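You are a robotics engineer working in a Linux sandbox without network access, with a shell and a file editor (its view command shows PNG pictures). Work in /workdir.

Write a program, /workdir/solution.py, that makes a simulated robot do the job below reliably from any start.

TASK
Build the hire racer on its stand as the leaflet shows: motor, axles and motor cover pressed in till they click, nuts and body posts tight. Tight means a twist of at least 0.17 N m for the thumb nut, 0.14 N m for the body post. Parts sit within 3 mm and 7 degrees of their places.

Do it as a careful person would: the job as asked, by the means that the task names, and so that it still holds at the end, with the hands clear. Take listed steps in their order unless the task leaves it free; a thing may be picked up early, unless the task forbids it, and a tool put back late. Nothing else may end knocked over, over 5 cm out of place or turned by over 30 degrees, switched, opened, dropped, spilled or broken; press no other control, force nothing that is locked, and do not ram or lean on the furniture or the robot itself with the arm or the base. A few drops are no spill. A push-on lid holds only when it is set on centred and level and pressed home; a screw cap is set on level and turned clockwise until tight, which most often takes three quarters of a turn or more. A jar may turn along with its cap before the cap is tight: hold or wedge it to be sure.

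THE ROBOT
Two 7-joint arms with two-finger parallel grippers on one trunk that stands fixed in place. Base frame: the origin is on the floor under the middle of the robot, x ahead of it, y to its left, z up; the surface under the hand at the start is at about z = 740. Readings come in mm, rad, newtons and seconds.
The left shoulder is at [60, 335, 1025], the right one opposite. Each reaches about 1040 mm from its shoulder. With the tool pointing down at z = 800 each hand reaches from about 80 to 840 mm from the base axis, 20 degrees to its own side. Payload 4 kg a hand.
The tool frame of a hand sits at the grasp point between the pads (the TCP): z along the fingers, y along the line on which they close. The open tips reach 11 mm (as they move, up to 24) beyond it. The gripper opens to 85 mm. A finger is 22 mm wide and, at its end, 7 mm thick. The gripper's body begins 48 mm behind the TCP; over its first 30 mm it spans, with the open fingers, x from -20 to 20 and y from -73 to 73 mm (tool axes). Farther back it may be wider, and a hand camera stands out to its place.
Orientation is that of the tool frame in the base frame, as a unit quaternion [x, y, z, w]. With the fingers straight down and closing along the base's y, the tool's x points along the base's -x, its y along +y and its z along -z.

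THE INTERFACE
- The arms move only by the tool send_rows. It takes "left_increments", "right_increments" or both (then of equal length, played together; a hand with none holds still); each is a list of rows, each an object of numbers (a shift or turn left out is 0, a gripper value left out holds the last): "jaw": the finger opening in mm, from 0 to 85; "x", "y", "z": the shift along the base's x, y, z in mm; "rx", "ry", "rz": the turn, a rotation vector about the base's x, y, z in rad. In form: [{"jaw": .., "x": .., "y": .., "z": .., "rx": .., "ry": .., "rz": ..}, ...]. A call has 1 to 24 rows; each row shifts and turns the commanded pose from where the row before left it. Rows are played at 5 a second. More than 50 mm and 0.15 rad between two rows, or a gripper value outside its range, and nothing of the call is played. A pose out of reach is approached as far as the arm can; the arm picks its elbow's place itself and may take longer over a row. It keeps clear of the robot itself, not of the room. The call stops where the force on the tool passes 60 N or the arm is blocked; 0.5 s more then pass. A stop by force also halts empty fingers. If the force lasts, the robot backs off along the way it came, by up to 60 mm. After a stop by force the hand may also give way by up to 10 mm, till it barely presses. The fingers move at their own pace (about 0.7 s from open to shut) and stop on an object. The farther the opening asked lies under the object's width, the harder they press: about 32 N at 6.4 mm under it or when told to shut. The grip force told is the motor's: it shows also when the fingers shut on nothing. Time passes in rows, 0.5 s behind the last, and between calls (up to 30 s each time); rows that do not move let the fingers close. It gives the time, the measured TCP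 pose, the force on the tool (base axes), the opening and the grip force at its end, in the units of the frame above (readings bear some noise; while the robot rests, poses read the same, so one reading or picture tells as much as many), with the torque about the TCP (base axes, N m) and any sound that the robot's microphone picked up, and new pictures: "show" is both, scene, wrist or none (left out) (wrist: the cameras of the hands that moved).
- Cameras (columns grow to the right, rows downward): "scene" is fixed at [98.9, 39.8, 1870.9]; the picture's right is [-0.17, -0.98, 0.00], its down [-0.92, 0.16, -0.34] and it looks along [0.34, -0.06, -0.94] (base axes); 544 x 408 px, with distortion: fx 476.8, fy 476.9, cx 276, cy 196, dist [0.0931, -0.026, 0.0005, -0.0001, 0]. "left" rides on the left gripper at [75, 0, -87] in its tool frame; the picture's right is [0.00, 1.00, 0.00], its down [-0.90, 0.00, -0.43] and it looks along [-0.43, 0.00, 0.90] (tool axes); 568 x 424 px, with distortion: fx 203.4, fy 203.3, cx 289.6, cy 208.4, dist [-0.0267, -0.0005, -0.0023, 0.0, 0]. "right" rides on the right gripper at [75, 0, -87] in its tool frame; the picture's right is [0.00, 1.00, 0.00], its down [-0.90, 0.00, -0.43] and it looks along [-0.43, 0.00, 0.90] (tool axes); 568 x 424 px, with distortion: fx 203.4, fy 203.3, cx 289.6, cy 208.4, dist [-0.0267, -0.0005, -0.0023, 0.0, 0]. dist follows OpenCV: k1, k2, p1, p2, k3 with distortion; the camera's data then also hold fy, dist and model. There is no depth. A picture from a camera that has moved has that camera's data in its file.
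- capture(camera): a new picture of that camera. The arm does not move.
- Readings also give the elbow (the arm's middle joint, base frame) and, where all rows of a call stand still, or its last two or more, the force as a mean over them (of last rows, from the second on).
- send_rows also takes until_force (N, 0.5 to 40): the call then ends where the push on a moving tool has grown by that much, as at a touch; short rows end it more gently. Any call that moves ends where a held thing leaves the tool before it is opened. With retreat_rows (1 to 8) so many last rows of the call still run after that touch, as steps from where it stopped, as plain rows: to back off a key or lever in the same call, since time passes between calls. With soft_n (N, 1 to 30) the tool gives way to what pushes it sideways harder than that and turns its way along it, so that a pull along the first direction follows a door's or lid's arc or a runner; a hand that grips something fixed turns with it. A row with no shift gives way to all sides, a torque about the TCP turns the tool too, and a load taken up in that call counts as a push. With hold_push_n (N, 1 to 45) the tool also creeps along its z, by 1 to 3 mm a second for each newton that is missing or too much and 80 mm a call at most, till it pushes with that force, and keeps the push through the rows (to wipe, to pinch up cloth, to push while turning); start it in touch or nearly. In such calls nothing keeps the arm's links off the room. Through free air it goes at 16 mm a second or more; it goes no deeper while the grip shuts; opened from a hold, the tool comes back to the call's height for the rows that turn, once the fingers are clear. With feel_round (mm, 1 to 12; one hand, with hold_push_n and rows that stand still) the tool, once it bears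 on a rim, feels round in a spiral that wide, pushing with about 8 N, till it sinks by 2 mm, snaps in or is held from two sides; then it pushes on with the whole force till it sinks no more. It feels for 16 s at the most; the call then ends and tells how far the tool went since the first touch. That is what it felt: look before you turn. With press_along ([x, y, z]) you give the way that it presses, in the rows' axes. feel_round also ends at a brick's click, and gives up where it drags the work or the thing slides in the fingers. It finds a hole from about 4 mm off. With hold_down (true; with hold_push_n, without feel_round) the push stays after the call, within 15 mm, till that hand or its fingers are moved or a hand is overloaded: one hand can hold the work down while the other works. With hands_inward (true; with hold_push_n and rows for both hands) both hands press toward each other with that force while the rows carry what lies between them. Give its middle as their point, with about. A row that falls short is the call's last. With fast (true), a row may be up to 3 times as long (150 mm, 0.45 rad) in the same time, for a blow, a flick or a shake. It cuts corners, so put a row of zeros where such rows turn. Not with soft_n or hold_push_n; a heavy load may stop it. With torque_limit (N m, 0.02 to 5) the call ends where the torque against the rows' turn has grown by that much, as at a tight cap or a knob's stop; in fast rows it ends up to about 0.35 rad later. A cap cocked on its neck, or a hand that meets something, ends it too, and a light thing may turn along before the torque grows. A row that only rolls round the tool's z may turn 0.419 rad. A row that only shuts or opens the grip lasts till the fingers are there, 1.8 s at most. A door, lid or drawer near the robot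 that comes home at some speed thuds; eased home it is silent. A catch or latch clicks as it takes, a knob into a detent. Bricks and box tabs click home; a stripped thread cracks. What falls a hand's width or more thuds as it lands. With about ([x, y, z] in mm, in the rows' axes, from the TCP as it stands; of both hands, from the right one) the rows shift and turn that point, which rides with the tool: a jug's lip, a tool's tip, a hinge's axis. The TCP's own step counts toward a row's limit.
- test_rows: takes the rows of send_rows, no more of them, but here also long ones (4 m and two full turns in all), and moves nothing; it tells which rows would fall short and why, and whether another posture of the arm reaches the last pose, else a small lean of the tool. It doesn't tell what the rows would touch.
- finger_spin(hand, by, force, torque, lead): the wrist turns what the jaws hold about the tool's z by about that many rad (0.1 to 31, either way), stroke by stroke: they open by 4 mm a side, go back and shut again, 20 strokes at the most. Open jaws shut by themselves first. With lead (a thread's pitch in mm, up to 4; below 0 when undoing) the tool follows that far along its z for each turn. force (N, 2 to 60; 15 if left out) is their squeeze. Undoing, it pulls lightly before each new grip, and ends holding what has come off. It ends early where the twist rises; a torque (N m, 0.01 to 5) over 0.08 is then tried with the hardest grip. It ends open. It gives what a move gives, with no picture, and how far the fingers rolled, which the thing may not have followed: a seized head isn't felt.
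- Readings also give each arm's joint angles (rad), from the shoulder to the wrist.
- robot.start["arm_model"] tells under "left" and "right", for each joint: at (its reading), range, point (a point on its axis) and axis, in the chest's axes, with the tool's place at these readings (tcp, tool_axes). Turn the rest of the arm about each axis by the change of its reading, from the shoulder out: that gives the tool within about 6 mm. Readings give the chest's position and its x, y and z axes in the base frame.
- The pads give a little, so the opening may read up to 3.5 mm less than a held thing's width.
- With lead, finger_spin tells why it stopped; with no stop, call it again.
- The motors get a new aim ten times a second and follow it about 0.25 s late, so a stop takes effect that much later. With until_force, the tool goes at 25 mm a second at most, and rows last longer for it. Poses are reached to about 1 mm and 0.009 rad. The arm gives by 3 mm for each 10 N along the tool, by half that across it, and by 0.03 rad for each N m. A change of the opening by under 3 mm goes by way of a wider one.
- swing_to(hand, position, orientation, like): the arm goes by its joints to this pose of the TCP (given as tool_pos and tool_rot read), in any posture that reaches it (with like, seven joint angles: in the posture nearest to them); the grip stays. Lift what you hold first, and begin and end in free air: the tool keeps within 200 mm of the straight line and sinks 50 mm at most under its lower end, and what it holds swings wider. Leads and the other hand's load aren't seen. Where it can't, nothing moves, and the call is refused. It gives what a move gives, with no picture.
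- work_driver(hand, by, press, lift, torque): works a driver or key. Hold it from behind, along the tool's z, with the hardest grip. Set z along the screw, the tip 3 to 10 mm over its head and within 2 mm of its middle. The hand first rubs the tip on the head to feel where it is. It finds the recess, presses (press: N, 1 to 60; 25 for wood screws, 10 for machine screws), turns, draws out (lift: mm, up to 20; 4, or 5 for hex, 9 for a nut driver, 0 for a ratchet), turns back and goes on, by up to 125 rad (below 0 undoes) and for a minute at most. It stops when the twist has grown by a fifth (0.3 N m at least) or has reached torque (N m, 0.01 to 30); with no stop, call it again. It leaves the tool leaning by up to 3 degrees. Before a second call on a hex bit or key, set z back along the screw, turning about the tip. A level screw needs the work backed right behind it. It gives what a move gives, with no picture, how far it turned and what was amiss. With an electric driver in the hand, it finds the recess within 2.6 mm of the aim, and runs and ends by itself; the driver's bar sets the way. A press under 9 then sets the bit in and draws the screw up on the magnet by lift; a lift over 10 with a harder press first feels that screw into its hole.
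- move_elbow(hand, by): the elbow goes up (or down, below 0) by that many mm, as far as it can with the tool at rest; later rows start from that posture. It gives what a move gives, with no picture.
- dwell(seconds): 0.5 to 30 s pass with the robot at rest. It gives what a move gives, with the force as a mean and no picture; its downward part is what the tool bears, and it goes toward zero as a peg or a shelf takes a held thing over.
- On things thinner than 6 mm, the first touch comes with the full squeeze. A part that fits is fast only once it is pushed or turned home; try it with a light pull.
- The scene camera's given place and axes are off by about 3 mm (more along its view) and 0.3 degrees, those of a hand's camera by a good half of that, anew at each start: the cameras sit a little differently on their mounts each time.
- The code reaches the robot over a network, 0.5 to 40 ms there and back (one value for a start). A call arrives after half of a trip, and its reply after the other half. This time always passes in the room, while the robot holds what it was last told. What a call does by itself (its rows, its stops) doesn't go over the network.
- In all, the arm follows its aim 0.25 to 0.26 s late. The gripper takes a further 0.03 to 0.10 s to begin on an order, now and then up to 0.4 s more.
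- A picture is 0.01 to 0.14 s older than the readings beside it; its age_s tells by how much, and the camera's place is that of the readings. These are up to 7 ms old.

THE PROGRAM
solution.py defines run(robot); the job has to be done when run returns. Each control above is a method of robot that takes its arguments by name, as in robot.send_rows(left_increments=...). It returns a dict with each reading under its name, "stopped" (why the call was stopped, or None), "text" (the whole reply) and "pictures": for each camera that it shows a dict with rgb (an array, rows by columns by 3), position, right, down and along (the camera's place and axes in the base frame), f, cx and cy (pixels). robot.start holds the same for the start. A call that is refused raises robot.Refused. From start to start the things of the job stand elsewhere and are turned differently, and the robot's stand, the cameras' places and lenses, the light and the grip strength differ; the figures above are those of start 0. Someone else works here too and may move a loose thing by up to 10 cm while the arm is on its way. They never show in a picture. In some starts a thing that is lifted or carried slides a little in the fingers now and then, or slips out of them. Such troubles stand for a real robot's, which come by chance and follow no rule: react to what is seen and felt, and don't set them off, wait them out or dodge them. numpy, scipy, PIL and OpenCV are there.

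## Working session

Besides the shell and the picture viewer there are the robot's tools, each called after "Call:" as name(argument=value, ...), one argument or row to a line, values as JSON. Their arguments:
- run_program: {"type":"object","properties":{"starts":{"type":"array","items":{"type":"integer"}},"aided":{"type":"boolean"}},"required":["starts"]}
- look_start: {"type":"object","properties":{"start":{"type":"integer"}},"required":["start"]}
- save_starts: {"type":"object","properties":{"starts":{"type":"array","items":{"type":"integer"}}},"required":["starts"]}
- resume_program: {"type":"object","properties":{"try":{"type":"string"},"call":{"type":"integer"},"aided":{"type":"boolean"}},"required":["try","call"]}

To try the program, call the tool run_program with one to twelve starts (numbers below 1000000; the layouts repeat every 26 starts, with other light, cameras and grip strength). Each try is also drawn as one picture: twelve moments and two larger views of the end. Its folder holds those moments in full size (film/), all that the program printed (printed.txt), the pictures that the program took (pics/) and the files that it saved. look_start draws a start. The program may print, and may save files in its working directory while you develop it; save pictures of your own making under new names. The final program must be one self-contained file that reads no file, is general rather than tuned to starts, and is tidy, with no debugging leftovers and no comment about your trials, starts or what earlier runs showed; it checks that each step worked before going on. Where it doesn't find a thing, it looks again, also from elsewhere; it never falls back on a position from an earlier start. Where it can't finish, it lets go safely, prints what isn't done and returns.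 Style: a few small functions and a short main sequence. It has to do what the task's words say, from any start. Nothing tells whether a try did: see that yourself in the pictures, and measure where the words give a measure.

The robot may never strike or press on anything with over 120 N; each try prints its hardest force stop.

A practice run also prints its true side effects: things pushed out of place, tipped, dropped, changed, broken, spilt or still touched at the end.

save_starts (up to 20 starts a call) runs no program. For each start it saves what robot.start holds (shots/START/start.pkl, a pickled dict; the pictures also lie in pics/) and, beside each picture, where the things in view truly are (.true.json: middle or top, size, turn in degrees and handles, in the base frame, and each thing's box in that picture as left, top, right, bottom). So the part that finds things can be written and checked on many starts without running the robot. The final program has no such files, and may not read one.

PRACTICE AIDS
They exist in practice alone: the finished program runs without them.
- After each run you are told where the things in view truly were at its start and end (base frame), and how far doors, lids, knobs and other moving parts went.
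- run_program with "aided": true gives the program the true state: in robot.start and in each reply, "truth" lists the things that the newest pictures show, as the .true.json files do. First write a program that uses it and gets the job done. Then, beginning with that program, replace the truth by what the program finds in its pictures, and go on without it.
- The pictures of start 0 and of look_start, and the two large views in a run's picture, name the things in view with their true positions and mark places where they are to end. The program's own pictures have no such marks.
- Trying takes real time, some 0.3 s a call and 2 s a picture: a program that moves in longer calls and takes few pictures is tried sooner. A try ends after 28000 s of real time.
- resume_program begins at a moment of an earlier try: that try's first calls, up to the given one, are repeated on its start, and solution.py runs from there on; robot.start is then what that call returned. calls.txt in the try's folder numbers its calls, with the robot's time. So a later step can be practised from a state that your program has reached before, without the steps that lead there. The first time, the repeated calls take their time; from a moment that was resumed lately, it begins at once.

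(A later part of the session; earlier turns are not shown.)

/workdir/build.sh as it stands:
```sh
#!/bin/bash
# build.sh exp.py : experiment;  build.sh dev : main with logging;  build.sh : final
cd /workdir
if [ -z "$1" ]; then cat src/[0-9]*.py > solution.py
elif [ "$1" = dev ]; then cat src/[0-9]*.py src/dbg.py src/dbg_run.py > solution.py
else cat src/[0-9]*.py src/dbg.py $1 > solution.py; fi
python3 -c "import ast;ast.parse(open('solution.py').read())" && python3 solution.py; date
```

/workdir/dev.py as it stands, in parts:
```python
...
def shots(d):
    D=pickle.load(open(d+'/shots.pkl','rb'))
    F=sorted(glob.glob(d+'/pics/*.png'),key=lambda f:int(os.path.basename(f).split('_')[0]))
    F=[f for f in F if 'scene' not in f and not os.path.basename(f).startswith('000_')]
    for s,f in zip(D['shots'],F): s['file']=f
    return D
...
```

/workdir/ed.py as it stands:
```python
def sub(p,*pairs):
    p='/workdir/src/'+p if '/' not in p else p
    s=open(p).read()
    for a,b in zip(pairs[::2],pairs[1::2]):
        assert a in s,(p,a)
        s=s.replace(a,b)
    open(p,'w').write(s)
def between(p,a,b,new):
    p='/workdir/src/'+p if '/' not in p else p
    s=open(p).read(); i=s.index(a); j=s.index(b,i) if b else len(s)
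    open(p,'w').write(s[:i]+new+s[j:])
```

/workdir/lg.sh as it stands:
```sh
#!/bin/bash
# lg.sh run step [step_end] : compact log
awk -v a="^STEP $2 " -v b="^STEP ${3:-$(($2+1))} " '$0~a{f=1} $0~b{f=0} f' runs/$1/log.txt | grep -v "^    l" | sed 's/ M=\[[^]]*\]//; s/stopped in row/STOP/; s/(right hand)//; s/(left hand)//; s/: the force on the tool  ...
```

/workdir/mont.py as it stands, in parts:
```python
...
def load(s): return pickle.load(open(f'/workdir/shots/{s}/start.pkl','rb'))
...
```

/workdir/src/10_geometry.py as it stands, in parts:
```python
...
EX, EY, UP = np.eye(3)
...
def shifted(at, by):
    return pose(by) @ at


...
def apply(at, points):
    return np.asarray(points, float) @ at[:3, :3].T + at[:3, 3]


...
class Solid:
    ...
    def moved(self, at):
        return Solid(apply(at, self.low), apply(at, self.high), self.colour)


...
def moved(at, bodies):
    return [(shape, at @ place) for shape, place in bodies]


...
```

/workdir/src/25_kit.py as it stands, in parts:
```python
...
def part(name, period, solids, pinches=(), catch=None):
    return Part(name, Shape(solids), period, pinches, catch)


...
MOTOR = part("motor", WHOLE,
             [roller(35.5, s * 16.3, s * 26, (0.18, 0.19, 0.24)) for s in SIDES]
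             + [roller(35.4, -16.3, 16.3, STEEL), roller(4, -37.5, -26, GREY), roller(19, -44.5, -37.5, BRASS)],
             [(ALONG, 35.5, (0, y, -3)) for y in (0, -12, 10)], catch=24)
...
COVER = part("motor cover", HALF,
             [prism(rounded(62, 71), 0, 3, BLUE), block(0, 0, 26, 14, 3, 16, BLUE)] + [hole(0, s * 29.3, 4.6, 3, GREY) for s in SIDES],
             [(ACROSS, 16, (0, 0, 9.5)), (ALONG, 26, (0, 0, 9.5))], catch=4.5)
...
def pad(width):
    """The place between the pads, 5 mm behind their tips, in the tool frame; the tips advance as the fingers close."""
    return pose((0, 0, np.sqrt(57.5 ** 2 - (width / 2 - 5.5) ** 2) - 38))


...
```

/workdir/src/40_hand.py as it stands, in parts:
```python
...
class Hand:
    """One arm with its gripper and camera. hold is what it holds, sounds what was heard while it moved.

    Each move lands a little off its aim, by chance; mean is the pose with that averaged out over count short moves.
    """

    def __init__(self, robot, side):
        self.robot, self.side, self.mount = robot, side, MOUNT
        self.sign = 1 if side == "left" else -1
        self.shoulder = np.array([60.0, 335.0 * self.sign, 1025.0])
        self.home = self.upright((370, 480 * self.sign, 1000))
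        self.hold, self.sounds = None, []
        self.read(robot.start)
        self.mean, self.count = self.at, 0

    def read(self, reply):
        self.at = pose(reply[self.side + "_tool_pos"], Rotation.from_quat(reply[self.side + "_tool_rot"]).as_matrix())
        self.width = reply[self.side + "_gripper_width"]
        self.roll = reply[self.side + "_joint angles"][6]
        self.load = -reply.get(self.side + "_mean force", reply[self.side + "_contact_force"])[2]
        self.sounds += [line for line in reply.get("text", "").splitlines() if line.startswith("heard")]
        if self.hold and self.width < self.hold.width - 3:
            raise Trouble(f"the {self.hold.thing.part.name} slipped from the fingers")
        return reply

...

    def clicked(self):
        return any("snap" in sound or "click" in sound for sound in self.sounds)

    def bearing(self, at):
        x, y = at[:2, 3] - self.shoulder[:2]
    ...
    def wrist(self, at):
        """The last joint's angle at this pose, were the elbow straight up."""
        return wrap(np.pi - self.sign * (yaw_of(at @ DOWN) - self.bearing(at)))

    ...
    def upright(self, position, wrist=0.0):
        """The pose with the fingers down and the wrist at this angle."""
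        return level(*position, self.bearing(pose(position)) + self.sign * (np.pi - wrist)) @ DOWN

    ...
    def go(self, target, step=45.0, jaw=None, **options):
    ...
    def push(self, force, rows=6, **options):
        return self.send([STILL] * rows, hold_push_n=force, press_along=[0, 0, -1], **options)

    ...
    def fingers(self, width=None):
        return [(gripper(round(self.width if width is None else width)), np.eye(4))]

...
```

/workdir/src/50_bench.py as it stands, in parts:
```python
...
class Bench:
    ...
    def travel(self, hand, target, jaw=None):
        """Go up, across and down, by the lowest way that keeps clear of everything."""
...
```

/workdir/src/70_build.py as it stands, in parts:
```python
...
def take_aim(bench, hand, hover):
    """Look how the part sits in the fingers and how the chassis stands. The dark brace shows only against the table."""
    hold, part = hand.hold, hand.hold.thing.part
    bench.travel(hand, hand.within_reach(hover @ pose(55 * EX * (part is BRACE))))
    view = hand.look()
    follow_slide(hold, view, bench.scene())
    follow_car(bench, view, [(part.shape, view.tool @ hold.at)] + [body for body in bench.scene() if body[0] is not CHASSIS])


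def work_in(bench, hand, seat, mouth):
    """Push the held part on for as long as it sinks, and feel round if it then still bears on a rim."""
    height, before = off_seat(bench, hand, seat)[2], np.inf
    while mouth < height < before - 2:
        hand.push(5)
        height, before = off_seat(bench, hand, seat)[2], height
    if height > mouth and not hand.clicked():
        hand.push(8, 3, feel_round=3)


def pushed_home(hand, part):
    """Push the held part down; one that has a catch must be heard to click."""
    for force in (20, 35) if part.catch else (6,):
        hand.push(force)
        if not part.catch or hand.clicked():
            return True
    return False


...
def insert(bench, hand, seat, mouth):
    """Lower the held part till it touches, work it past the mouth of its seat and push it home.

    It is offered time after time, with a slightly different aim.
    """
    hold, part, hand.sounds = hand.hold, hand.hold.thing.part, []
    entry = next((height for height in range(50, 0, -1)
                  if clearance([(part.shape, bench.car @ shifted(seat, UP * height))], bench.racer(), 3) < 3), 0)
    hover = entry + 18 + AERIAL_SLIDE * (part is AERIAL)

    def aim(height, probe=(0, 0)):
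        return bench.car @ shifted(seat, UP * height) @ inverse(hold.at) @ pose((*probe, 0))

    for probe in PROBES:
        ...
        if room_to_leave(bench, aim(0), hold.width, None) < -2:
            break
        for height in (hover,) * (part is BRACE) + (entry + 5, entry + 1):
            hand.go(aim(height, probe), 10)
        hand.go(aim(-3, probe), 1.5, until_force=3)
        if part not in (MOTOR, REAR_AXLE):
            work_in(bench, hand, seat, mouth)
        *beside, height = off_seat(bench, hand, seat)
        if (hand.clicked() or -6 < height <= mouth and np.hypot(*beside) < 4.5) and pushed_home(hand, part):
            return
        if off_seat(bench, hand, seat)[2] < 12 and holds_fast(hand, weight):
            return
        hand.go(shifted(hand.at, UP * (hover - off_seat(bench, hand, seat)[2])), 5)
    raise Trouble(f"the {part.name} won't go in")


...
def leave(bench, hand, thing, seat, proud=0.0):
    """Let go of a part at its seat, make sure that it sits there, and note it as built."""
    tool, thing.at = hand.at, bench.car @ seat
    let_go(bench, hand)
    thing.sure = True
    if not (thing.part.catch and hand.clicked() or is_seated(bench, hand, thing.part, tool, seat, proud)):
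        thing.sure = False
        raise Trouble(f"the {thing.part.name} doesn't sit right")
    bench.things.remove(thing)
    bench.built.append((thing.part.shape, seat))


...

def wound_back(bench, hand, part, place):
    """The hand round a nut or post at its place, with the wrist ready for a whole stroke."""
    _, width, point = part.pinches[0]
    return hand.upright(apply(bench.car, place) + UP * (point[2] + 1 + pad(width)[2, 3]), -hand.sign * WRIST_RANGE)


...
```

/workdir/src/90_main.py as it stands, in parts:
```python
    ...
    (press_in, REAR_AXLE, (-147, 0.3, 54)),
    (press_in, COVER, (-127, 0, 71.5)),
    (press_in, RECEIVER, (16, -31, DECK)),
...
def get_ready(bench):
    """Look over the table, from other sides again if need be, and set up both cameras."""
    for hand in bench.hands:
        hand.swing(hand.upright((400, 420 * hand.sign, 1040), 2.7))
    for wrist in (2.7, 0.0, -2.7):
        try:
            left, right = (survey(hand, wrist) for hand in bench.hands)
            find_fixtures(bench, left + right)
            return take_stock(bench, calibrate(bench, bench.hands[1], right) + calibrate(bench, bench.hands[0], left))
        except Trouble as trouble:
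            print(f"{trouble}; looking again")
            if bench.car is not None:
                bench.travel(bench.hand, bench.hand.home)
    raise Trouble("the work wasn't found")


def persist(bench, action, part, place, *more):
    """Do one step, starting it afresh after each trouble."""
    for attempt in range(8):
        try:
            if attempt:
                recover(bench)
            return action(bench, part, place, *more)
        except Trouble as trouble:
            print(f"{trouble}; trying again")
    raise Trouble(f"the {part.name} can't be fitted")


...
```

```bash
cd /workdir && python3 - <<'EOF'
import pickle
D=pickle.load(open('runs/018_start76/shots.pkl','rb'))
for s in D['shots']:
    if 195<s['call']<445:
        T=s['truth']; T=T.get('things',[]) if isinstance(T,dict) else T
        print(s['call'],[(t['name'][:6],t['centre'],t['tilt']) for t in T if t['name'] in('electric motor','rear axle')])
EOF
./lg.sh 018_start76 2 | grep -E "^4(1[0-9])" | cut -c1-170
```

```text
197 [('electr', [507.0, -207.0, 758.0], 11), ('rear a', [500.0, -331.0, 768.0], 7)]
203 [('electr', [579.0, -61.0, 850.0], 11), ('rear a', [500.0, -331.0, 768.0], 7)]
214 [('electr', [578.0, -60.0, 792.0], 10), ('rear a', [500.0, -331.0, 768.0], 7)]
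217 [('electr', [578.0, -60.0, 792.0], 10), ('rear a', [500.0, -331.0, 768.0], 7)]
220 [('electr', [578.0, -60.0, 792.0], 10), ('rear a', [500.0, -331.0, 768.0], 7)]
225 [('electr', [578.0, -60.0, 792.0], 10), ('rear a', [500.0, -331.0, 768.0], 7)]
231 [('electr', [578.0, -60.0, 792.0], 10), ('rear a', [500.0, -331.0, 768.0], 7)]
241 [('electr', [578.0, -60.0, 792.0], 10), ('rear a', [500.0, -331.0, 768.0], 7)]
244 [('electr', [578.0, -60.0, 792.0], 10), ('rear a', [500.0, -331.0, 768.0], 7)]
249 [('electr', [578.0, -60.0, 792.0], 10), ('rear a', [500.0, -331.0, 768.0], 9)]
255 [('electr', [578.0, -60.0, 792.0], 10), ('rear a', [569.0, -96.0, 840.0], 9)]
266 [('electr', [577.0, -60.0, 792.0], 10), ('rear a', [569.0, -97.0, 844.0], 19)]
271 [('electr', [577.0, -60.0, 792.0], 10), ('rear a', [473.0, -325.0, 798.0], 10)]
278 [('electr', [577.0, -60.0, 792.0], 10), ('rear a', [477.0, -324.0, 768.0], 10)]
281 [('electr', [577.0, -60.0, 792.0], 10), ('rear a', [477.0, -324.0, 768.0], 10)]
286 [('electr', [577.0, -60.0, 792.0], 10), ('rear a', [477.0, -325.0, 768.0], 10)]
292 [('electr', [577.0, -60.0, 792.0], 10), ('rear a', [570.0, -98.0, 840.0], 10)]
303 [('electr', [577.0, -60.0, 792.0], 10), ('rear a', [570.0, -98.0, 843.0], 20)]
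314 [('electr', [577.0, -60.0, 791.0], 11), ('rear a', [569.0, -98.0, 850.0], 23)]
319 [('electr', [577.0, -60.0, 791.0], 11), ('rear a', [470.0, -323.0, 805.0], 13)]
327 [('electr', [577.0, -60.0, 791.0], 11), ('rear a', [471.0, -334.0, 768.0], 7)]
330 [('electr', [577.0, -60.0, 791.0], 11), ('rear a', [471.0, -334.0, 768.0], 7)]
334 [('electr', [577.0, -60.0, 791.0], 11), ('rear a', [471.0, -334.0, 768.0], 7)]
337 [('electr', [577.0, -60.0, 791.0], 11), ('rear a', [471.0, -334.0, 768.0], 7)]
340 [('electr', [577.0, -60.0, 791.0], 11), ('rear a', [471.0, -334.0, 768.0], 7)]
343 [('electr', [577.0, -60.0, 791.0], 11), ('rear a', [471.0, -334.0, 768.0], 7)]
346 [('electr', [577.0, -60.0, 791.0], 11), ('rear a', [471.0, -334.0, 768.0], 7)]
351 [('electr', [577.0, -60.0, 791.0], 11), ('rear a', [471.0, -333.0, 768.0], 7)]
357 [('electr', [577.0, -60.0, 791.0], 11), ('rear a', [569.0, -99.0, 841.0], 8)]
368 [('electr', [577.0, -60.0, 791.0], 11), ('rear a', [570.0, -97.0, 846.0], 13)]
373 [('electr', [577.0, -60.0, 791.0], 11), ('rear a', [477.0, -326.0, 801.0], 12)]
381 [('electr', [577.0, -60.0, 791.0], 11), ('rear a', [474.0, -310.0, 768.0], 18)]
384 [('electr', [577.0, -60.0, 791.0], 11), ('rear a', [474.0, -310.0, 768.0], 18)]
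388 [('electr', [577.0, -60.0, 791.0], 11), ('rear a', [474.0, -310.0, 768.0], 18)]
391 [('electr', [577.0, -60.0, 791.0], 11), ('rear a', [474.0, -310.0, 768.0], 18)]
394 [('electr', [577.0, -60.0, 791.0], 11), ('rear a', [474.0, -310.0, 768.0], 18)]
397 [('electr', [577.0, -60.0, 791.0], 11), ('rear a', [474.0, -310.0, 768.0], 18)]
400 [('electr', [577.0, -60.0, 791.0], 11), ('rear a', [474.0, -310.0, 768.0], 18)]
405 [('electr', [577.0, -60.0, 791.0], 11), ('rear a', [474.0, -310.0, 768.0], 20)]
411 [('electr', [577.0, -60.0, 791.0], 11), ('rear a', [569.0, -97.0, 838.0], 20)]
420 [('electr', [578.0, -60.0, 792.0], 11), ('rear a', [568.0, -97.0, 794.0], 20)]
424 [('electr', [578.0, -60.0, 792.0], 11), ('rear a', [568.0, -97.0, 794.0], 20)]
427 [('electr', [578.0, -60.0, 792.0], 11), ('rear a', [568.0, -97.0, 794.0], 20)]
432 [('electr', [578.0, -60.0, 792.0], 11), ('rear a', [568.0, -97.0, 794.0], 20)]
437 [('electr', [578.0, -60.0, 792.0], 11), ('rear a', [568.0, -97.0, 794.0], 20)]
410 t=556 r 2r [0 0 0.0 0] -> [569.6 -96.9 855.0 179.7 0.3] F=[0.2 -0.6 -1.2] w=12.8 g=27.1 stops so far: 1 the hardest at 60 N
412 t=558 r 2r [0.0 -0.0 -12.3 -0.0] -> [568.9 -96.0 842.7 179.7 0.3] F=[0.0 -0.3 -1.3] w=12.8 g=26.6 stops so far: 1 the hardest at 60 N
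413 t=558 r 1r [0.2 -0.4 -3.8 -0.0] -> [568.9 -96.3 838.8 179.7 0.2] F=[-0.3 -0.2 -1.4] w=12.8 g=26.5 stops so far: 1 the hardest at 60 N
414 t=562 r 21r [0.2 -0.3 -30.9 -0.0] {uf: 3} -> [568.5 -96.6 814.4 179.5 0.0] F=[-0.5 -1.5 -1.5] w=12.8 g=26.7 stops so far: 1 the hardest at 60 N | STOP 19 
415 t=564 r 6r [0 0 0.0 0] {push: 20} -> [569.3 -96.4 810.7 179.5 0.3] F=[-6.0 -5.4 19.2] w=12.8 g=27.3 heard: snap | stops so far: 1 the hardest at 60 N
416 t=566 r 1r [0 0 0 0] [17.200000000000003] -> [569.4 -97.8 811.7 179.7 0.2] F=[0.3 -3.1 1.9] w=16.7 g=0.2 heard: snap | stops so far: 1 the hardest at 60 N
417 t=567 r 4r [-0.2 0.0 50.0 0.0] -> [568.9 -95.9 850.2 179.7 0.2] F=[-0.1 0.0 -0.2] w=16.5 g=0.0 stops so far: 1 the hardest at 60 N
418 t=568 r 2r [-60.0 -20.1 25.2 -0.0] -> [508.5 -116.2 874.0 179.7 0.2] F=[0.3 -0.8 0.7] w=16.5 g=0.1 stops so far: 1 the hardest at 60 N
419 t=569 r 2r [0 0 0.0 0] -> [508.2 -116.2 874.3 179.7 0.2] F=[1.8 -0.9 0.3] w=16.5 g=0.2 stops so far: 1 the hardest at 60 N
```

```bash
cd /workdir && python3 - <<'EOF'
from ed import *
sub('40_hand.py', '''        self.sounds += [line for line in reply.get("text", "").splitlines() if line.startswith("heard")]
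''', '''        heard = " ".join(line for line in reply.get("text", "").splitlines() if line.startswith("heard"))
        self.clicks += heard.count("snap") + heard.count("click") - heard.count("pop")
        self.popped |= "pop" in heard
''', '''    def clicked(self):
        return any("snap" in sound or "click" in sound for sound in self.sounds)

''', '', 'self.hold, self.sounds = None, []', 'self.hold, self.clicks, self.popped = None, 0, False',
'hold is what it holds, sounds what was heard while it moved.', 'hold is what it holds; clicks counts the catches heard to take in this step.')
sub('70_build.py', 'and not hand.clicked():', 'and hand.clicks < 1:', 'if not part.catch or hand.clicked():', 'if not part.catch or hand.clicks > 0:',
'(hand.clicked() or -6', '(hand.clicks > 0 or -6', 'thing.part.catch and hand.clicked() or', 'thing.part.catch and hand.clicks > 0 or',
'hold, part, hand.sounds = hand.hold, hand.hold.thing.part, []', 'hold, part = hand.hold, hand.hold.thing.part',
'''def wound_back(''', '''def press_again(bench, part, place):
    """If a catch was heard to pop open, press on the part with the shut fingers."""
    hand = bench.hand
    if any(either.popped for either in bench.hands):
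        above = hand.upright(apply(bench.car, place) + UP * (part.shape.high[2] + pad(0)[2, 3] + 20), hand.wrist(hand.at))
        bench.travel(hand, above, jaw=0)
        hand.go(shifted(above, -20 * UP), 2, until_force=3)
        hand.push(20)
        hand.go(above, 10)


def wound_back(''')
sub('90_main.py', '''    (press_in, COVER,''', '''    (press_again, MOTOR, (-110, 0.8, 52)),
    (press_in, COVER,''', '''    for attempt in range(8):''', '''    for hand in bench.hands:
        hand.clicks = 0
    for attempt in range(8):''')
EOF
sed -n 80,191p src/10_geometry.py; cat src/20_vision.py
```

```text
class Solid:
    """A convex body between two rings of corners; colour is relative to the table's."""

    def __init__(self, low, high, colour):
        self.low, self.high, self.colour = low, high, np.array(colour, float)
        n = len(low)
        i = np.arange(n)
        j = (i + 1) % n
        axis = np.cross(low[1] - low[0], low[2] - low[1])
        normals = unit(np.vstack([np.cross(low[j] - low, high - low), axis, axis]))
        on_face = np.vstack([low, low[0], high[0]])
        corners = np.vstack([low, high])
        self.middle = corners.mean(0)
        self.radius = np.linalg.norm(corners - self.middle, axis=1).max()
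        self.corners = corners
        self.normals = normals * np.sign(((on_face - self.middle) * normals).sum(1))[:, None]
        self.offsets = (self.normals * on_face).sum(1)
        self.ends = np.stack([np.vstack([low, low, high]), np.vstack([high, low[j], high[j]])], 1)
        self.faces = self.normals[np.c_[np.r_[i, i, i], np.r_[(i - 1) % n, [n] * n, [n + 1] * n]]]

    def moved(self, at):
        return Solid(apply(at, self.low), apply(at, self.high), self.colour)


def prism(outline, z0, z1, colour):
    outline = np.array(outline, float)
    return Solid(*(np.c_[outline, np.full(len(outline), z)] for z in (z0, z1)), colour)


def block(x, y, dx, dy, z0, z1, colour):
    return prism((x, y) + np.array([(-dx, -dy), (dx, -dy), (dx, dy), (-dx, dy)]) / 2, z0, z1, colour)


def rod(x, y, diameter, z0, z1, colour):
    angles = np.linspace(0, 2 * np.pi, 24 if diameter > 15 else 12, endpoint=False)
    radius = diameter / 2 * (1 + angles[1] ** 2 / 12)
    return prism((x, y) + radius * np.c_[np.cos(angles), np.sin(angles)], z0, z1, colour)


def roller(diameter, y0, y1, colour):
    """A cylinder round the y axis."""
    return rod(0, 0, diameter, y0, y1, colour).moved(pose(turn=-EX * np.pi / 2))


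class Shape:
    """A rigid set of solids, with points spread along their edges; marks are where a picture shows those points."""

    def __init__(self, solids, spacing=1.5):
        self.solids = solids
        ends = np.vstack([s.ends for s in solids])
        counts = np.maximum(1, np.round(np.linalg.norm(ends[:, 1] - ends[:, 0], axis=1) / spacing)).astype(int)
        edge = np.repeat(np.arange(len(ends)), counts)
        start, end = ends[edge, 0], ends[edge, 1]
        self.points = self.marks = start + (end - start) * np.concatenate([(np.arange(n) + 0.5) / n for n in counts])[:, None]
        self.tangents = unit(end - start)
        self.faces = np.vstack([s.faces for s in solids])[edge]
        self.corners = np.vstack([s.corners for s in solids])
        self.low, self.high = self.corners.min(0), self.corners.max(0)
        self.middle, self.radius = (self.low + self.high) / 2, np.linalg.norm(self.high - self.low) / 2
        self.normals, self.offsets = np.vstack([s.normals for s in solids]), np.concatenate([s.offsets for s in solids])
        self.firsts = np.cumsum([0] + [len(s.offsets) for s in solids[:-1]])
        self.probes = np.vstack([self.corners, self.points[::max(1, int(4 / spacing))]])

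    def distance(self, points, most):
        """About how near the nearest of the points comes (below zero: inside), up to most."""
        points = points[((points > self.low - max(most, 0)) & (points < self.high + max(most, 0))).all(1)]
        if not len(points):
            return most
        return min(most, np.maximum.reduceat(points @ self.normals.T - self.offsets, self.firsts, axis=1).min())


def clearance(bodies, scene, most=15.0):
    """The least gap between two lists of (shape, pose), up to most."""
    for (a, at_a), (b, at_b) in itertools.product(bodies, scene):
        between = inverse(at_b) @ at_a
        corners = apply(between, a.corners)
        if (corners.min(0) < b.high + max(most, 0)).all() and (corners.max(0) > b.low - max(most, 0)).all():
            most = a.distance(apply(inverse(between), b.probes), b.distance(apply(between, a.probes), most))
    return most


def lowest(bodies):
    return min(apply(at, shape.corners)[:, 2].min() for shape, at in bodies)


def moved(at, bodies):
    return [(shape, at @ place) for shape, place in bodies]


def cast(scene, origin, rays):
    """Follow unit rays into a list of (shape, pose): distance, shaded colour and index of what each meets."""
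    distance = np.full(len(rays), np.inf)
    colour = np.ones((len(rays), 3))
    met = np.full(len(rays), -1)
    for index, (shape, at) in enumerate(scene):
        start, local = apply(inverse(at), origin), rays @ at[:3, :3]
        to = shape.middle - start
        for solid in shape.solids if (to @ to - (local @ to) ** 2 < shape.radius ** 2).any() else ():
            to = solid.middle - start
            near = np.flatnonzero(to @ to - (local @ to) ** 2 < solid.radius ** 2)
            if not len(near):
                continue
            slope = local[near] @ solid.normals.T
            t = (solid.offsets - solid.normals @ start) / np.where(slope == 0, 1e-12, slope)
            entries = np.where(slope < 0, t, -np.inf)
            entry, leave = entries.max(1), np.where(slope >= 0, t, np.inf).min(1)
            hit = (entry < leave) & (entry > 0) & (entry < distance[near])
            upward = solid.normals[entries[hit].argmax(1)] @ at[2, :3]
            near = near[hit]
            distance[near], met[near] = entry[hit], index
            colour[near] = solid.colour * (0.75 + 0.25 * upward)[:, None]
    return distance, colour, met


# ---------------------------------------------------------------- pictures

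MOUNT = pose((75, 0, -87), np.array([(0, 1, 0), (-0.9026, 0, -0.4305), (-0.4305, 0, 0.9026)]).T)


def tone(colour):
    """Brightness and two colour differences, on a log scale."""
    return np.float32(np.log(np.asarray(colour) + 0.1) @ np.array([(1 / 3,) * 3, (0.707, 0, -0.707), (-0.408, 0.816, -0.408)]).T)


def likeness(tones, colour):
    """From 0 to 1, with more allowance for shade than for glare."""
    wanted = tone(colour)
    off = tones - wanted
    spread = 0.04 + 0.3 * float(np.hypot(*wanted[1:]))
    return np.exp(-0.5 * (np.maximum(off[..., 0] / 0.3, off[..., 0] / -0.45) ** 2 + (off[..., 1:] ** 2).sum(-1) / spread ** 2))


class View:
    """A picture with its camera's pose; cover lists the (shape, pose) of the fingers in it."""

    def __init__(self, picture, tool, mount, cover):
        rgb = np.asarray(picture["rgb"], np.float32)
        white = np.median(rgb[rgb.sum(2) >= np.percentile(rgb.sum(2), 80)], 0)
        self.rgb, self.tones = rgb * (white.mean() / white), tone(rgb / white)
        self.tool, self.at, self.cover = tool, tool @ mount, cover
        self.lens = np.array([(picture["f"], 0, picture["cx"]), (0, picture["fy"], picture["cy"]), (0, 0, 1)])
        self.dist = np.array(picture["dist"], float)

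    def covered(self, scene):
        """Which pixels show these (shape, pose)."""
        height, width = self.rgb.shape[:2]
        pixels = np.stack(np.meshgrid(np.arange(0.5, width, 2), np.arange(0.5, height, 2)), -1)
        met = cast(scene, self.at[:3, 3], self.rays(pixels))[2].reshape(pixels.shape[:2])
        return cv2.dilate(cv2.resize(np.uint8(met >= 0), (width, height)), np.ones((3, 3))) > 0

    def project(self, points, at=None):
        local = apply(inverse(self.at if at is None else at), points)
        x, y = np.clip(local[:, :2] / np.maximum(local[:, 2:], 1e-3), -2.2, 2.2).T
        k1, k2, p1, p2 = self.dist[:4]
        r2 = x * x + y * y
        radial = 1 + k1 * r2 + k2 * r2 * r2
        bent = np.c_[x * radial + 2 * p1 * x * y + p2 * (r2 + 2 * x * x),
                     y * radial + 2 * p2 * x * y + p1 * (r2 + 2 * y * y)]
        return bent * np.diag(self.lens)[:2] + self.lens[:2, 2]

    def rays(self, pixels):
        flat = cv2.undistortPoints(np.asarray(pixels, float).reshape(-1, 1, 2), self.lens, self.dist)[:, 0]
        return unit(np.c_[flat, np.ones(len(flat))]) @ self.at[:3, :3].T

    def holds(self, pixels, margin=2):
        height, width = self.rgb.shape[:2]
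        return ((pixels > margin) & (pixels < (width - 1 - margin, height - 1 - margin))).all(-1)

    def sample(self, pixels):
        pixels = pixels.astype(np.float32)
        return cv2.remap(self.rgb, pixels[..., 0], pixels[..., 1], cv2.INTER_CUBIC, borderMode=cv2.BORDER_REPLICATE)


# ---------------------------------------------------------------- fitting shapes to edges

def telling_step(a, b):
    """The direction in colour that tells b from a. Where their hues differ, shade on the greyer one is left out."""
    grey = unit(np.where((a.std(1) / a.mean(1) < b.std(1) / b.mean(1))[:, None], a, b))
    shade = ((b - a) * grey).sum(1, keepdims=True) * grey
    hue = np.linalg.norm(b - a - shade, axis=1, keepdims=True)
    return unit(b - a - shade * np.clip((hue - 0.08) / 0.1, 0, 0.85))


def visible_edges(view, shape, at, others):
    """The shape's edge points that show: indices, pixels, normals, and the colour step across each."""
    eye = view.at[:3, 3]
    facing = ((apply(inverse(at), eye) - shape.points)[:, None] * shape.faces).sum(2) > 0
    sharp = (shape.faces[:, 0] * shape.faces[:, 1]).sum(1) < 0.7
    index = np.flatnonzero(((facing[:, 0] != facing[:, 1]) | (facing.all(1) & sharp)) & np.isfinite(shape.marks[:, 0]))
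    index = index[view.holds(view.project(apply(at, shape.points[index])), 4)]
    if not len(index):
        return index, np.zeros((0, 2)), np.zeros((0, 2)), np.zeros((0, 3))
    points = apply(at, shape.points[index])
    pixels = view.project(points)
    along = view.project(points + 0.2 * shape.tangents[index] @ at[:3, :3].T) - pixels
    normals = unit(along[:, ::-1] * (1, -1) + 1e-9)
    rays = view.rays(np.concatenate([pixels + side * normals for side in (-1.8, -0.3, 0.3, 1.8)]))
    distance, colour, met = cast([(shape, at), *others, *view.cover], eye, rays)
    distance, colour, met = distance.reshape(4, -1), colour.reshape(4, -1, 3), met.reshape(4, -1)
    range_ = np.linalg.norm(points - eye, axis=1)
    size = np.linalg.norm(colour[2] - colour[1], axis=1)
    plain = np.maximum(np.linalg.norm(colour[0] - colour[1], axis=1), np.linalg.norm(colour[3] - colour[2], axis=1))
    keep = ((distance[1:3].min(0) > range_ - 2.5) & (met[1:3] == 0).any(0) & (size > 0.08) & (plain < 0.5 * size)
            & (np.linalg.norm(along, axis=1) * range_ > 12) & (met <= len(others)).all(0))
    return index[keep], view.project(apply(at, shape.marks[index[keep]])), normals[keep], telling_step(*colour[1:3, keep])


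def match_edges(view, shape, at, others, reach):
    """Seek each visible edge point across its edge: indices, pixels found, normals and strengths (0 to 1)."""
    index, pixels, normals, step = visible_edges(view, shape, at, others)
    if not len(index):
        return index, pixels, normals, np.zeros(0)
    offsets = np.arange(-reach - 1.5, reach + 1.51, 0.5)
    line = pixels[:, None] + offsets[:, None] * normals[:, None]
    along = normals[:, None, ::-1] * (1, -1)
    profile = sum(view.sample(line + side * along) for side in (-1, 0, 1)) / 3
    light = np.maximum(profile, 0) ** 2.2
    contrast, slope = (((p[:, 4:] - p[:, :-4]) * step[:, None]).sum(2) for p in (profile, light))
    contrast, offsets = contrast / (profile.max((1, 2))[:, None] + 25), offsets[2:-2]
    peak = (slope[:, 1:-1] >= slope[:, :-2]) & (slope[:, 1:-1] > slope[:, 2:])
    best = (contrast[:, 1:-1] * peak * np.exp(-0.5 * (offsets[1:-1] / reach) ** 2)).argmax(1) + 1
    row = np.arange(len(index))
    before, top, after = (slope[row, best + k] for k in (-1, 0, 1))
    found = offsets[best] + 0.25 * np.clip((after - before) / np.maximum(2 * top - before - after, 1e-6), -2, 2)
    strength = np.clip((contrast[row, best] - 0.03) / 0.12, 0, 1) * peak[row, best - 1]
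    return index, pixels + found[:, None] * normals, normals, strength


def solve(residuals, so_far, scale):
    """The robust least-squares step for a nearly linear problem whose unknowns have unit priors."""
    step, prior = np.zeros(len(so_far)), np.eye(len(so_far))
    start = residuals(step)
    slopes = np.array([(residuals(axis * 1e-3) - start) / 1e-3 for axis in prior]).T
    for width in scale * np.array([3, 2, 1.4, 1, 1, 1]):
        weighted = slopes / (1 + ((start + slopes @ step) / width) ** 2)[:, None]
        step = -np.linalg.solve(weighted.T @ slopes + prior, weighted.T @ start + so_far)
    return step


def fit(views, shape, at, slack, others=(), reaches=(5, 3, 2, 1.5), pivot=np.eye(4), mount_slack=(0,) * 6):
    """Move a shape till its edges lie on the pictures'; return its pose and the share of edges borne out.

    slack is how far it may go along and round the axes of pivot, mount_slack the same for the views' camera.
    """
    slack = np.r_[slack, mount_slack]
    free = np.flatnonzero(slack)
    so_far, share = np.zeros(len(free)), 0.0

    def changes(step):
        twist = np.zeros(12)
        twist[free] = step * slack[free]
        return pivot @ pose(twist[:3], twist[3:6]) @ inverse(pivot), pose(twist[6:9], twist[9:])

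    for reach in reaches:
        matches = [match_edges(view, shape, at, others, reach) for view in views]
        strength = np.concatenate([np.zeros(0)] + [match[3] for match in matches])
        if (strength > 0.3).sum() < 8:
            return at, 0.0

        def residuals(step):
            move, adjust = changes(step)
            return np.concatenate([
                ((view.project(apply(at @ move, shape.marks[index]), view.at @ adjust) - pixels) * normals).sum(1)
                for view, (index, pixels, normals, _) in zip(views, matches)]) * strength

        step = solve(residuals, so_far, reach / 5)
        share = np.mean((strength > 0.3) & (np.abs(residuals(step)) < 0.9 * strength))
        move, adjust = changes(step)
        at, so_far = at @ move, so_far + step
        for view in views:
            view.at = view.at @ adjust
    return at, share


def as_seen(view, shape, at, others):
    """A copy of the shape with its marks where this picture shows its edges."""
    index, pixels, _, strength = match_edges(view, shape, at, others, 2.5)
    index, pixels, eye = index[strength > 0.3], pixels[strength > 0.3], view.at[:3, 3]
    seen = copy.copy(shape)
    seen.marks = np.full_like(shape.points, np.nan)
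    if len(index):
        range_ = np.linalg.norm(apply(at, shape.points[index]) - eye, axis=1, keepdims=True)
        seen.marks[index] = apply(inverse(at), eye + view.rays(pixels) * range_)
    return seen
```

```bash
cd /workdir && ./build.sh dev && python3 -m pyflakes solution.py 2>/dev/null | head
```

```text
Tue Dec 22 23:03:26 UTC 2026
```

Call:
run_program(
  starts=[117,118,120,121],
  aided=true,
)

```text
start 117: the program ran to its end; ended at 1344 s after 772 calls; force stops 0; side effects: none; picture: runs/021_start117/film.png
truly, at the start (base frame, mm): short battery middle [525.0, 304.0, 752.0], turned -15.0 degrees; steering servo middle [705.0, 255.0, 756.0], turned -12.0 degrees; speed controller middle [607.0, 215.0, 750.0], turned -50.0 degrees; radio receiver middle [579.0, 135.0, 748.0], turned 86.0 degrees; lap transponder middle [618.0, 313.0, 747.0], turned -149.0 degrees; battery brace middle [401.0, 179.0, 747.0], turned 67.0 degrees; foam bumper middle [355.0, 430.0, 750.0], turned -105.0 degrees; aerial tube middle [559.0, -243.0, 803.0], turned -90.0 degrees; electric motor middle [307.0, -284.0, 758.0], turned -80.0 degrees; rear axle middle [411.0, -379.0, 768.0], turned -87.0 degrees; front axle middle [318.0, -129.0, 766.0], turned -12.0 degrees; motor cover middle [427.0, -255.0, 748.0], turned -81.0 degrees; thumb nut middle [676.0, -257.0, 747.0], turned 119.0 degrees; thumb nut middle [478.0, -185.0, 749.0], turned -123.0 degrees; body post middle [599.0, -352.0, 771.0], turned -145.0 degrees; body post middle [422.0, -486.0, 771.0], turned -116.0 degrees
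truly, at the end (base frame, mm): short battery middle [471.0, -50.0, 785.0], turned -90.0 degrees; steering servo middle [470.0, 71.0, 789.0], turned -89.0 degrees; speed controller middle [441.0, 16.0, 783.0], turned -90.0 degrees; radio receiver middle [502.0, 16.0, 781.0], turned 90.0 degrees; lap transponder middle [427.0, 61.0, 780.0], turned 91.0 degrees; battery brace middle [472.0, -50.0, 805.0], turned 0.0 degrees; foam bumper middle [470.0, 151.0, 783.0], turned -180.0 degrees; aerial tube middle [513.0, 60.0, 828.0], turned -60.0 degrees; electric motor middle [480.0, -110.0, 792.0], turned -90.0 degrees; rear axle middle [472.0, -147.0, 794.0], turned -90.0 degrees; front axle middle [470.0, 108.0, 792.0], turned -90.0 degrees; motor cover middle [471.0, -127.0, 820.0], turned -89.0 degrees; thumb nut middle [411.0, -51.0, 809.0], turned 15.0 degrees; thumb nut middle [530.0, -50.0, 809.0], turned 135.0 degrees; body post middle [499.0, 148.0, 824.0], turned 54.0 degrees; body post middle [439.0, 148.0, 824.0], turned -139.0 degrees
the racer is built

start 118: the program ran to its end; ended at 1493 s after 879 calls; force stops 0; side effects: none; picture: runs/021_start118/film.png
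truly, at the start (base frame, mm): short battery middle [566.0, 172.0, 752.0], turned 127.0 degrees; steering servo middle [496.0, 269.0, 756.0], turned -121.0 degrees; speed controller middle [675.0, 123.0, 750.0], turned -121.0 degrees; radio receiver middle [470.0, 108.0, 748.0], turned -53.0 degrees; lap transponder middle [524.0, -216.0, 747.0], turned 27.0 degrees; battery brace middle [472.0, 5.0, 747.0], turned -139.0 degrees; foam bumper middle [747.0, 242.0, 750.0], turned -140.0 degrees; aerial tube middle [709.0, -343.0, 803.0], turned -90.0 degrees; electric motor middle [498.0, -381.0, 758.0], turned -112.0 degrees; rear axle middle [529.0, -497.0, 768.0], turned -81.0 degrees; front axle middle [462.0, -195.0, 766.0], turned 0.0 degrees; motor cover middle [604.0, -380.0, 748.0], turned -132.0 degrees; thumb nut middle [794.0, -409.0, 747.0], turned 26.0 degrees; thumb nut middle [784.0, -257.0, 747.0], turned -82.0 degrees; body post middle [519.0, -291.0, 771.0], turned 79.0 degrees; body post middle [643.0, -396.0, 751.0], turned -76.0 degrees
truly, at the end (base frame, mm): short battery middle [619.0, -150.0, 785.0], turned 90.0 degrees; steering servo middle [620.0, -28.0, 789.0], turned -90.0 degrees; speed controller middle [590.0, -84.0, 783.0], turned -90.0 degrees; lap transponder middle [576.0, -37.0, 780.0], turned 90.0 degrees; battery brace middle [620.0, -150.0, 805.0], turned 179.0 degrees; foam bumper middle [620.0, 52.0, 783.0], turned 180.0 degrees; rear axle middle [619.0, -247.0, 794.0], turned -91.0 degrees; front axle middle [620.0, 8.0, 792.0], turned 90.0 degrees; motor cover middle [619.0, -227.0, 820.0], turned -90.0 degrees; thumb nut middle [679.0, -150.0, 809.0], turned 147.0 degrees; thumb nut middle [560.0, -150.0, 809.0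], turned 172.0 degrees; body post middle [590.0, 48.0, 824.0], turned 18.0 degrees; body post middle [650.0, 48.0, 824.0], turned 17.0 degrees; peg board middle [709.0, -420.0, 753.0], turned -90.0 degrees
the racer is built

start 120: the program ran to its end; ended at 533 s after 294 calls; force stops 0; side effects: none; picture: runs/021_start120/film.png
truly, at the start (base frame, mm): short battery middle [274.0, -3.0, 752.0], turned 15.0 degrees; steering servo middle [318.0, 206.0, 756.0], turned 111.0 degrees; speed controller middle [230.0, 307.0, 750.0], turned -123.0 degrees; radio receiver middle [289.0, 146.0, 748.0], turned 141.0 degrees; lap transponder middle [448.0, 95.0, 747.0], turned 107.0 degrees; battery brace middle [531.0, 14.0, 747.0], turned 71.0 degrees; foam bumper middle [576.0, 253.0, 750.0], turned 80.0 degrees; aerial tube middle [624.0, -292.0, 803.0], turned -82.0 degrees; electric motor middle [376.0, -400.0, 758.0], turned -100.0 degrees; rear axle middle [322.0, -483.0, 768.0], turned -92.0 degrees; front axle middle [270.0, -218.0, 766.0], turned 7.0 degrees; motor cover middle [452.0, -315.0, 748.0], turned 80.0 degrees; thumb nut middle [474.0, -205.0, 749.0], turned 72.0 degrees; thumb nut middle [444.0, -617.0, 747.0], turned 59.0 degrees; body post middle [267.0, -357.0, 771.0], turned 147.0 degrees; body post middle [555.0, -158.0, 771.0], turned 119.0 degrees
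truly, at the end (base frame, mm): short battery middle [421.0, -149.0, 785.0], turned -90.0 degrees; steering servo middle [318.0, 206.0, 756.0], turned 111.0 degrees; speed controller middle [230.0, 307.0, 750.0], turned -123.0 degrees; radio receiver middle [451.0, -83.0, 781.0], turned 90.0 degrees; battery brace middle [531.0, 14.0, 747.0], turned 71.0 degrees; foam bumper middle [576.0, 253.0, 750.0], turned 80.0 degrees; aerial tube middle [624.0, -292.0, 803.0], turned -82.0 degrees; electric motor middle [430.0, -210.0, 792.0], turned -89.0 degrees; rear axle middle [421.0, -247.0, 794.0], turned -90.0 degrees; front axle middle [270.0, -218.0, 766.0], turned 7.0 degrees; motor cover middle [421.0, -227.0, 820.0], turned 90.0 degrees; thumb nut middle [527.0, -375.0, 747.0], turned 27.0 degrees; thumb nut middle [444.0, -617.0, 747.0], turned 59.0 degrees; body post middle [267.0, -357.0, 771.0], turned 147.0 degrees; body post middle [555.0, -158.0, 771.0], turned 119.0 degrees; peg board middle [634.0, -368.0, 753.0], turned -82.0 degrees
the right hand can't reach that far; trying again
the right hand can't reach that far; trying again
the right hand can't reach that far; trying again
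the right hand can't reach that far; trying again
the right hand can't reach that far; trying again
the right hand can't reach that far; trying again
the right hand can't reach that far; trying again
the right hand can't reach that far; trying again
the speed controller can't be fitted; not done: speed controller, transponder, servo, battery brace, thumb nut, front axle, bumper, body post, aerial

start 121: the program ran to its end; ended at 1530 s after 850 calls; force stops 0; side effects: none; picture: runs/021_start121/film.png
truly, at the start (base frame, mm): short battery middle [380.0, 577.0, 752.0], turned 108.0 degrees; steering servo middle [625.0, 307.0, 756.0], turned -127.0 degrees; speed controller middle [551.0, 326.0, 750.0], turned -124.0 degrees; radio receiver middle [450.0, 413.0, 748.0], turned 109.0 degrees; lap transponder middle [568.0, 228.0, 747.0], turned 1.0 degrees; battery brace middle [328.0, 461.0, 747.0], turned -2.0 degrees; foam bumper middle [693.0, 422.0, 750.0], turned -68.0 degrees; aerial tube middle [620.0, -69.0, 803.0], turned -105.0 degrees; electric motor middle [299.0, -146.0, 758.0], turned -89.0 degrees; rear axle middle [398.0, -262.0, 768.0], turned -93.0 degrees; front axle middle [332.0, 28.0, 766.0], turned -1.0 degrees; motor cover middle [394.0, -357.0, 748.0], turned 165.0 degrees; thumb nut middle [714.0, -288.0, 747.0], turned -54.0 degrees; thumb nut middle [431.0, -49.0, 756.0], turned -147.0 degrees; body post middle [497.0, -142.0, 771.0], turned -58.0 degrees; body post middle [448.0, -134.0, 771.0], turned -130.0 degrees
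truly, at the end (base frame, mm): short battery middle [470.0, 51.0, 785.0], turned 90.0 degrees; steering servo middle [470.0, 172.0, 789.0], turned -90.0 degrees; speed controller middle [440.0, 116.0, 783.0], turned -90.0 degrees; radio receiver middle [500.0, 116.0, 781.0], turned 90.0 degrees; lap transponder middle [427.0, 162.0, 780.0], turned -90.0 degrees; battery brace middle [470.0, 51.0, 805.0], turned -1.0 degrees; foam bumper middle [470.0, 252.0, 783.0], turned 179.0 degrees; aerial tube middle [515.0, 159.0, 828.0], turned -89.0 degrees; electric motor middle [479.0, -10.0, 792.0], turned -91.0 degrees; rear axle middle [469.0, -47.0, 794.0], turned -90.0 degrees; front axle middle [470.0, 208.0, 792.0], turned -90.0 degrees; motor cover middle [469.0, -27.0, 820.0], turned -90.0 degrees; thumb nut middle [410.0, 50.0, 809.0], turned -118.0 degrees; thumb nut middle [529.0, 50.0, 809.0], turned 38.0 degrees; body post middle [440.0, 248.0, 824.0], turned -120.0 degrees; body post middle [500.0, 248.0, 824.0], turned 171.0 degrees
there is no way to take the thumb nut; trying again
there is no way to take the thumb nut; trying again
there is no way to take the thumb nut; trying again
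the racer is built
```

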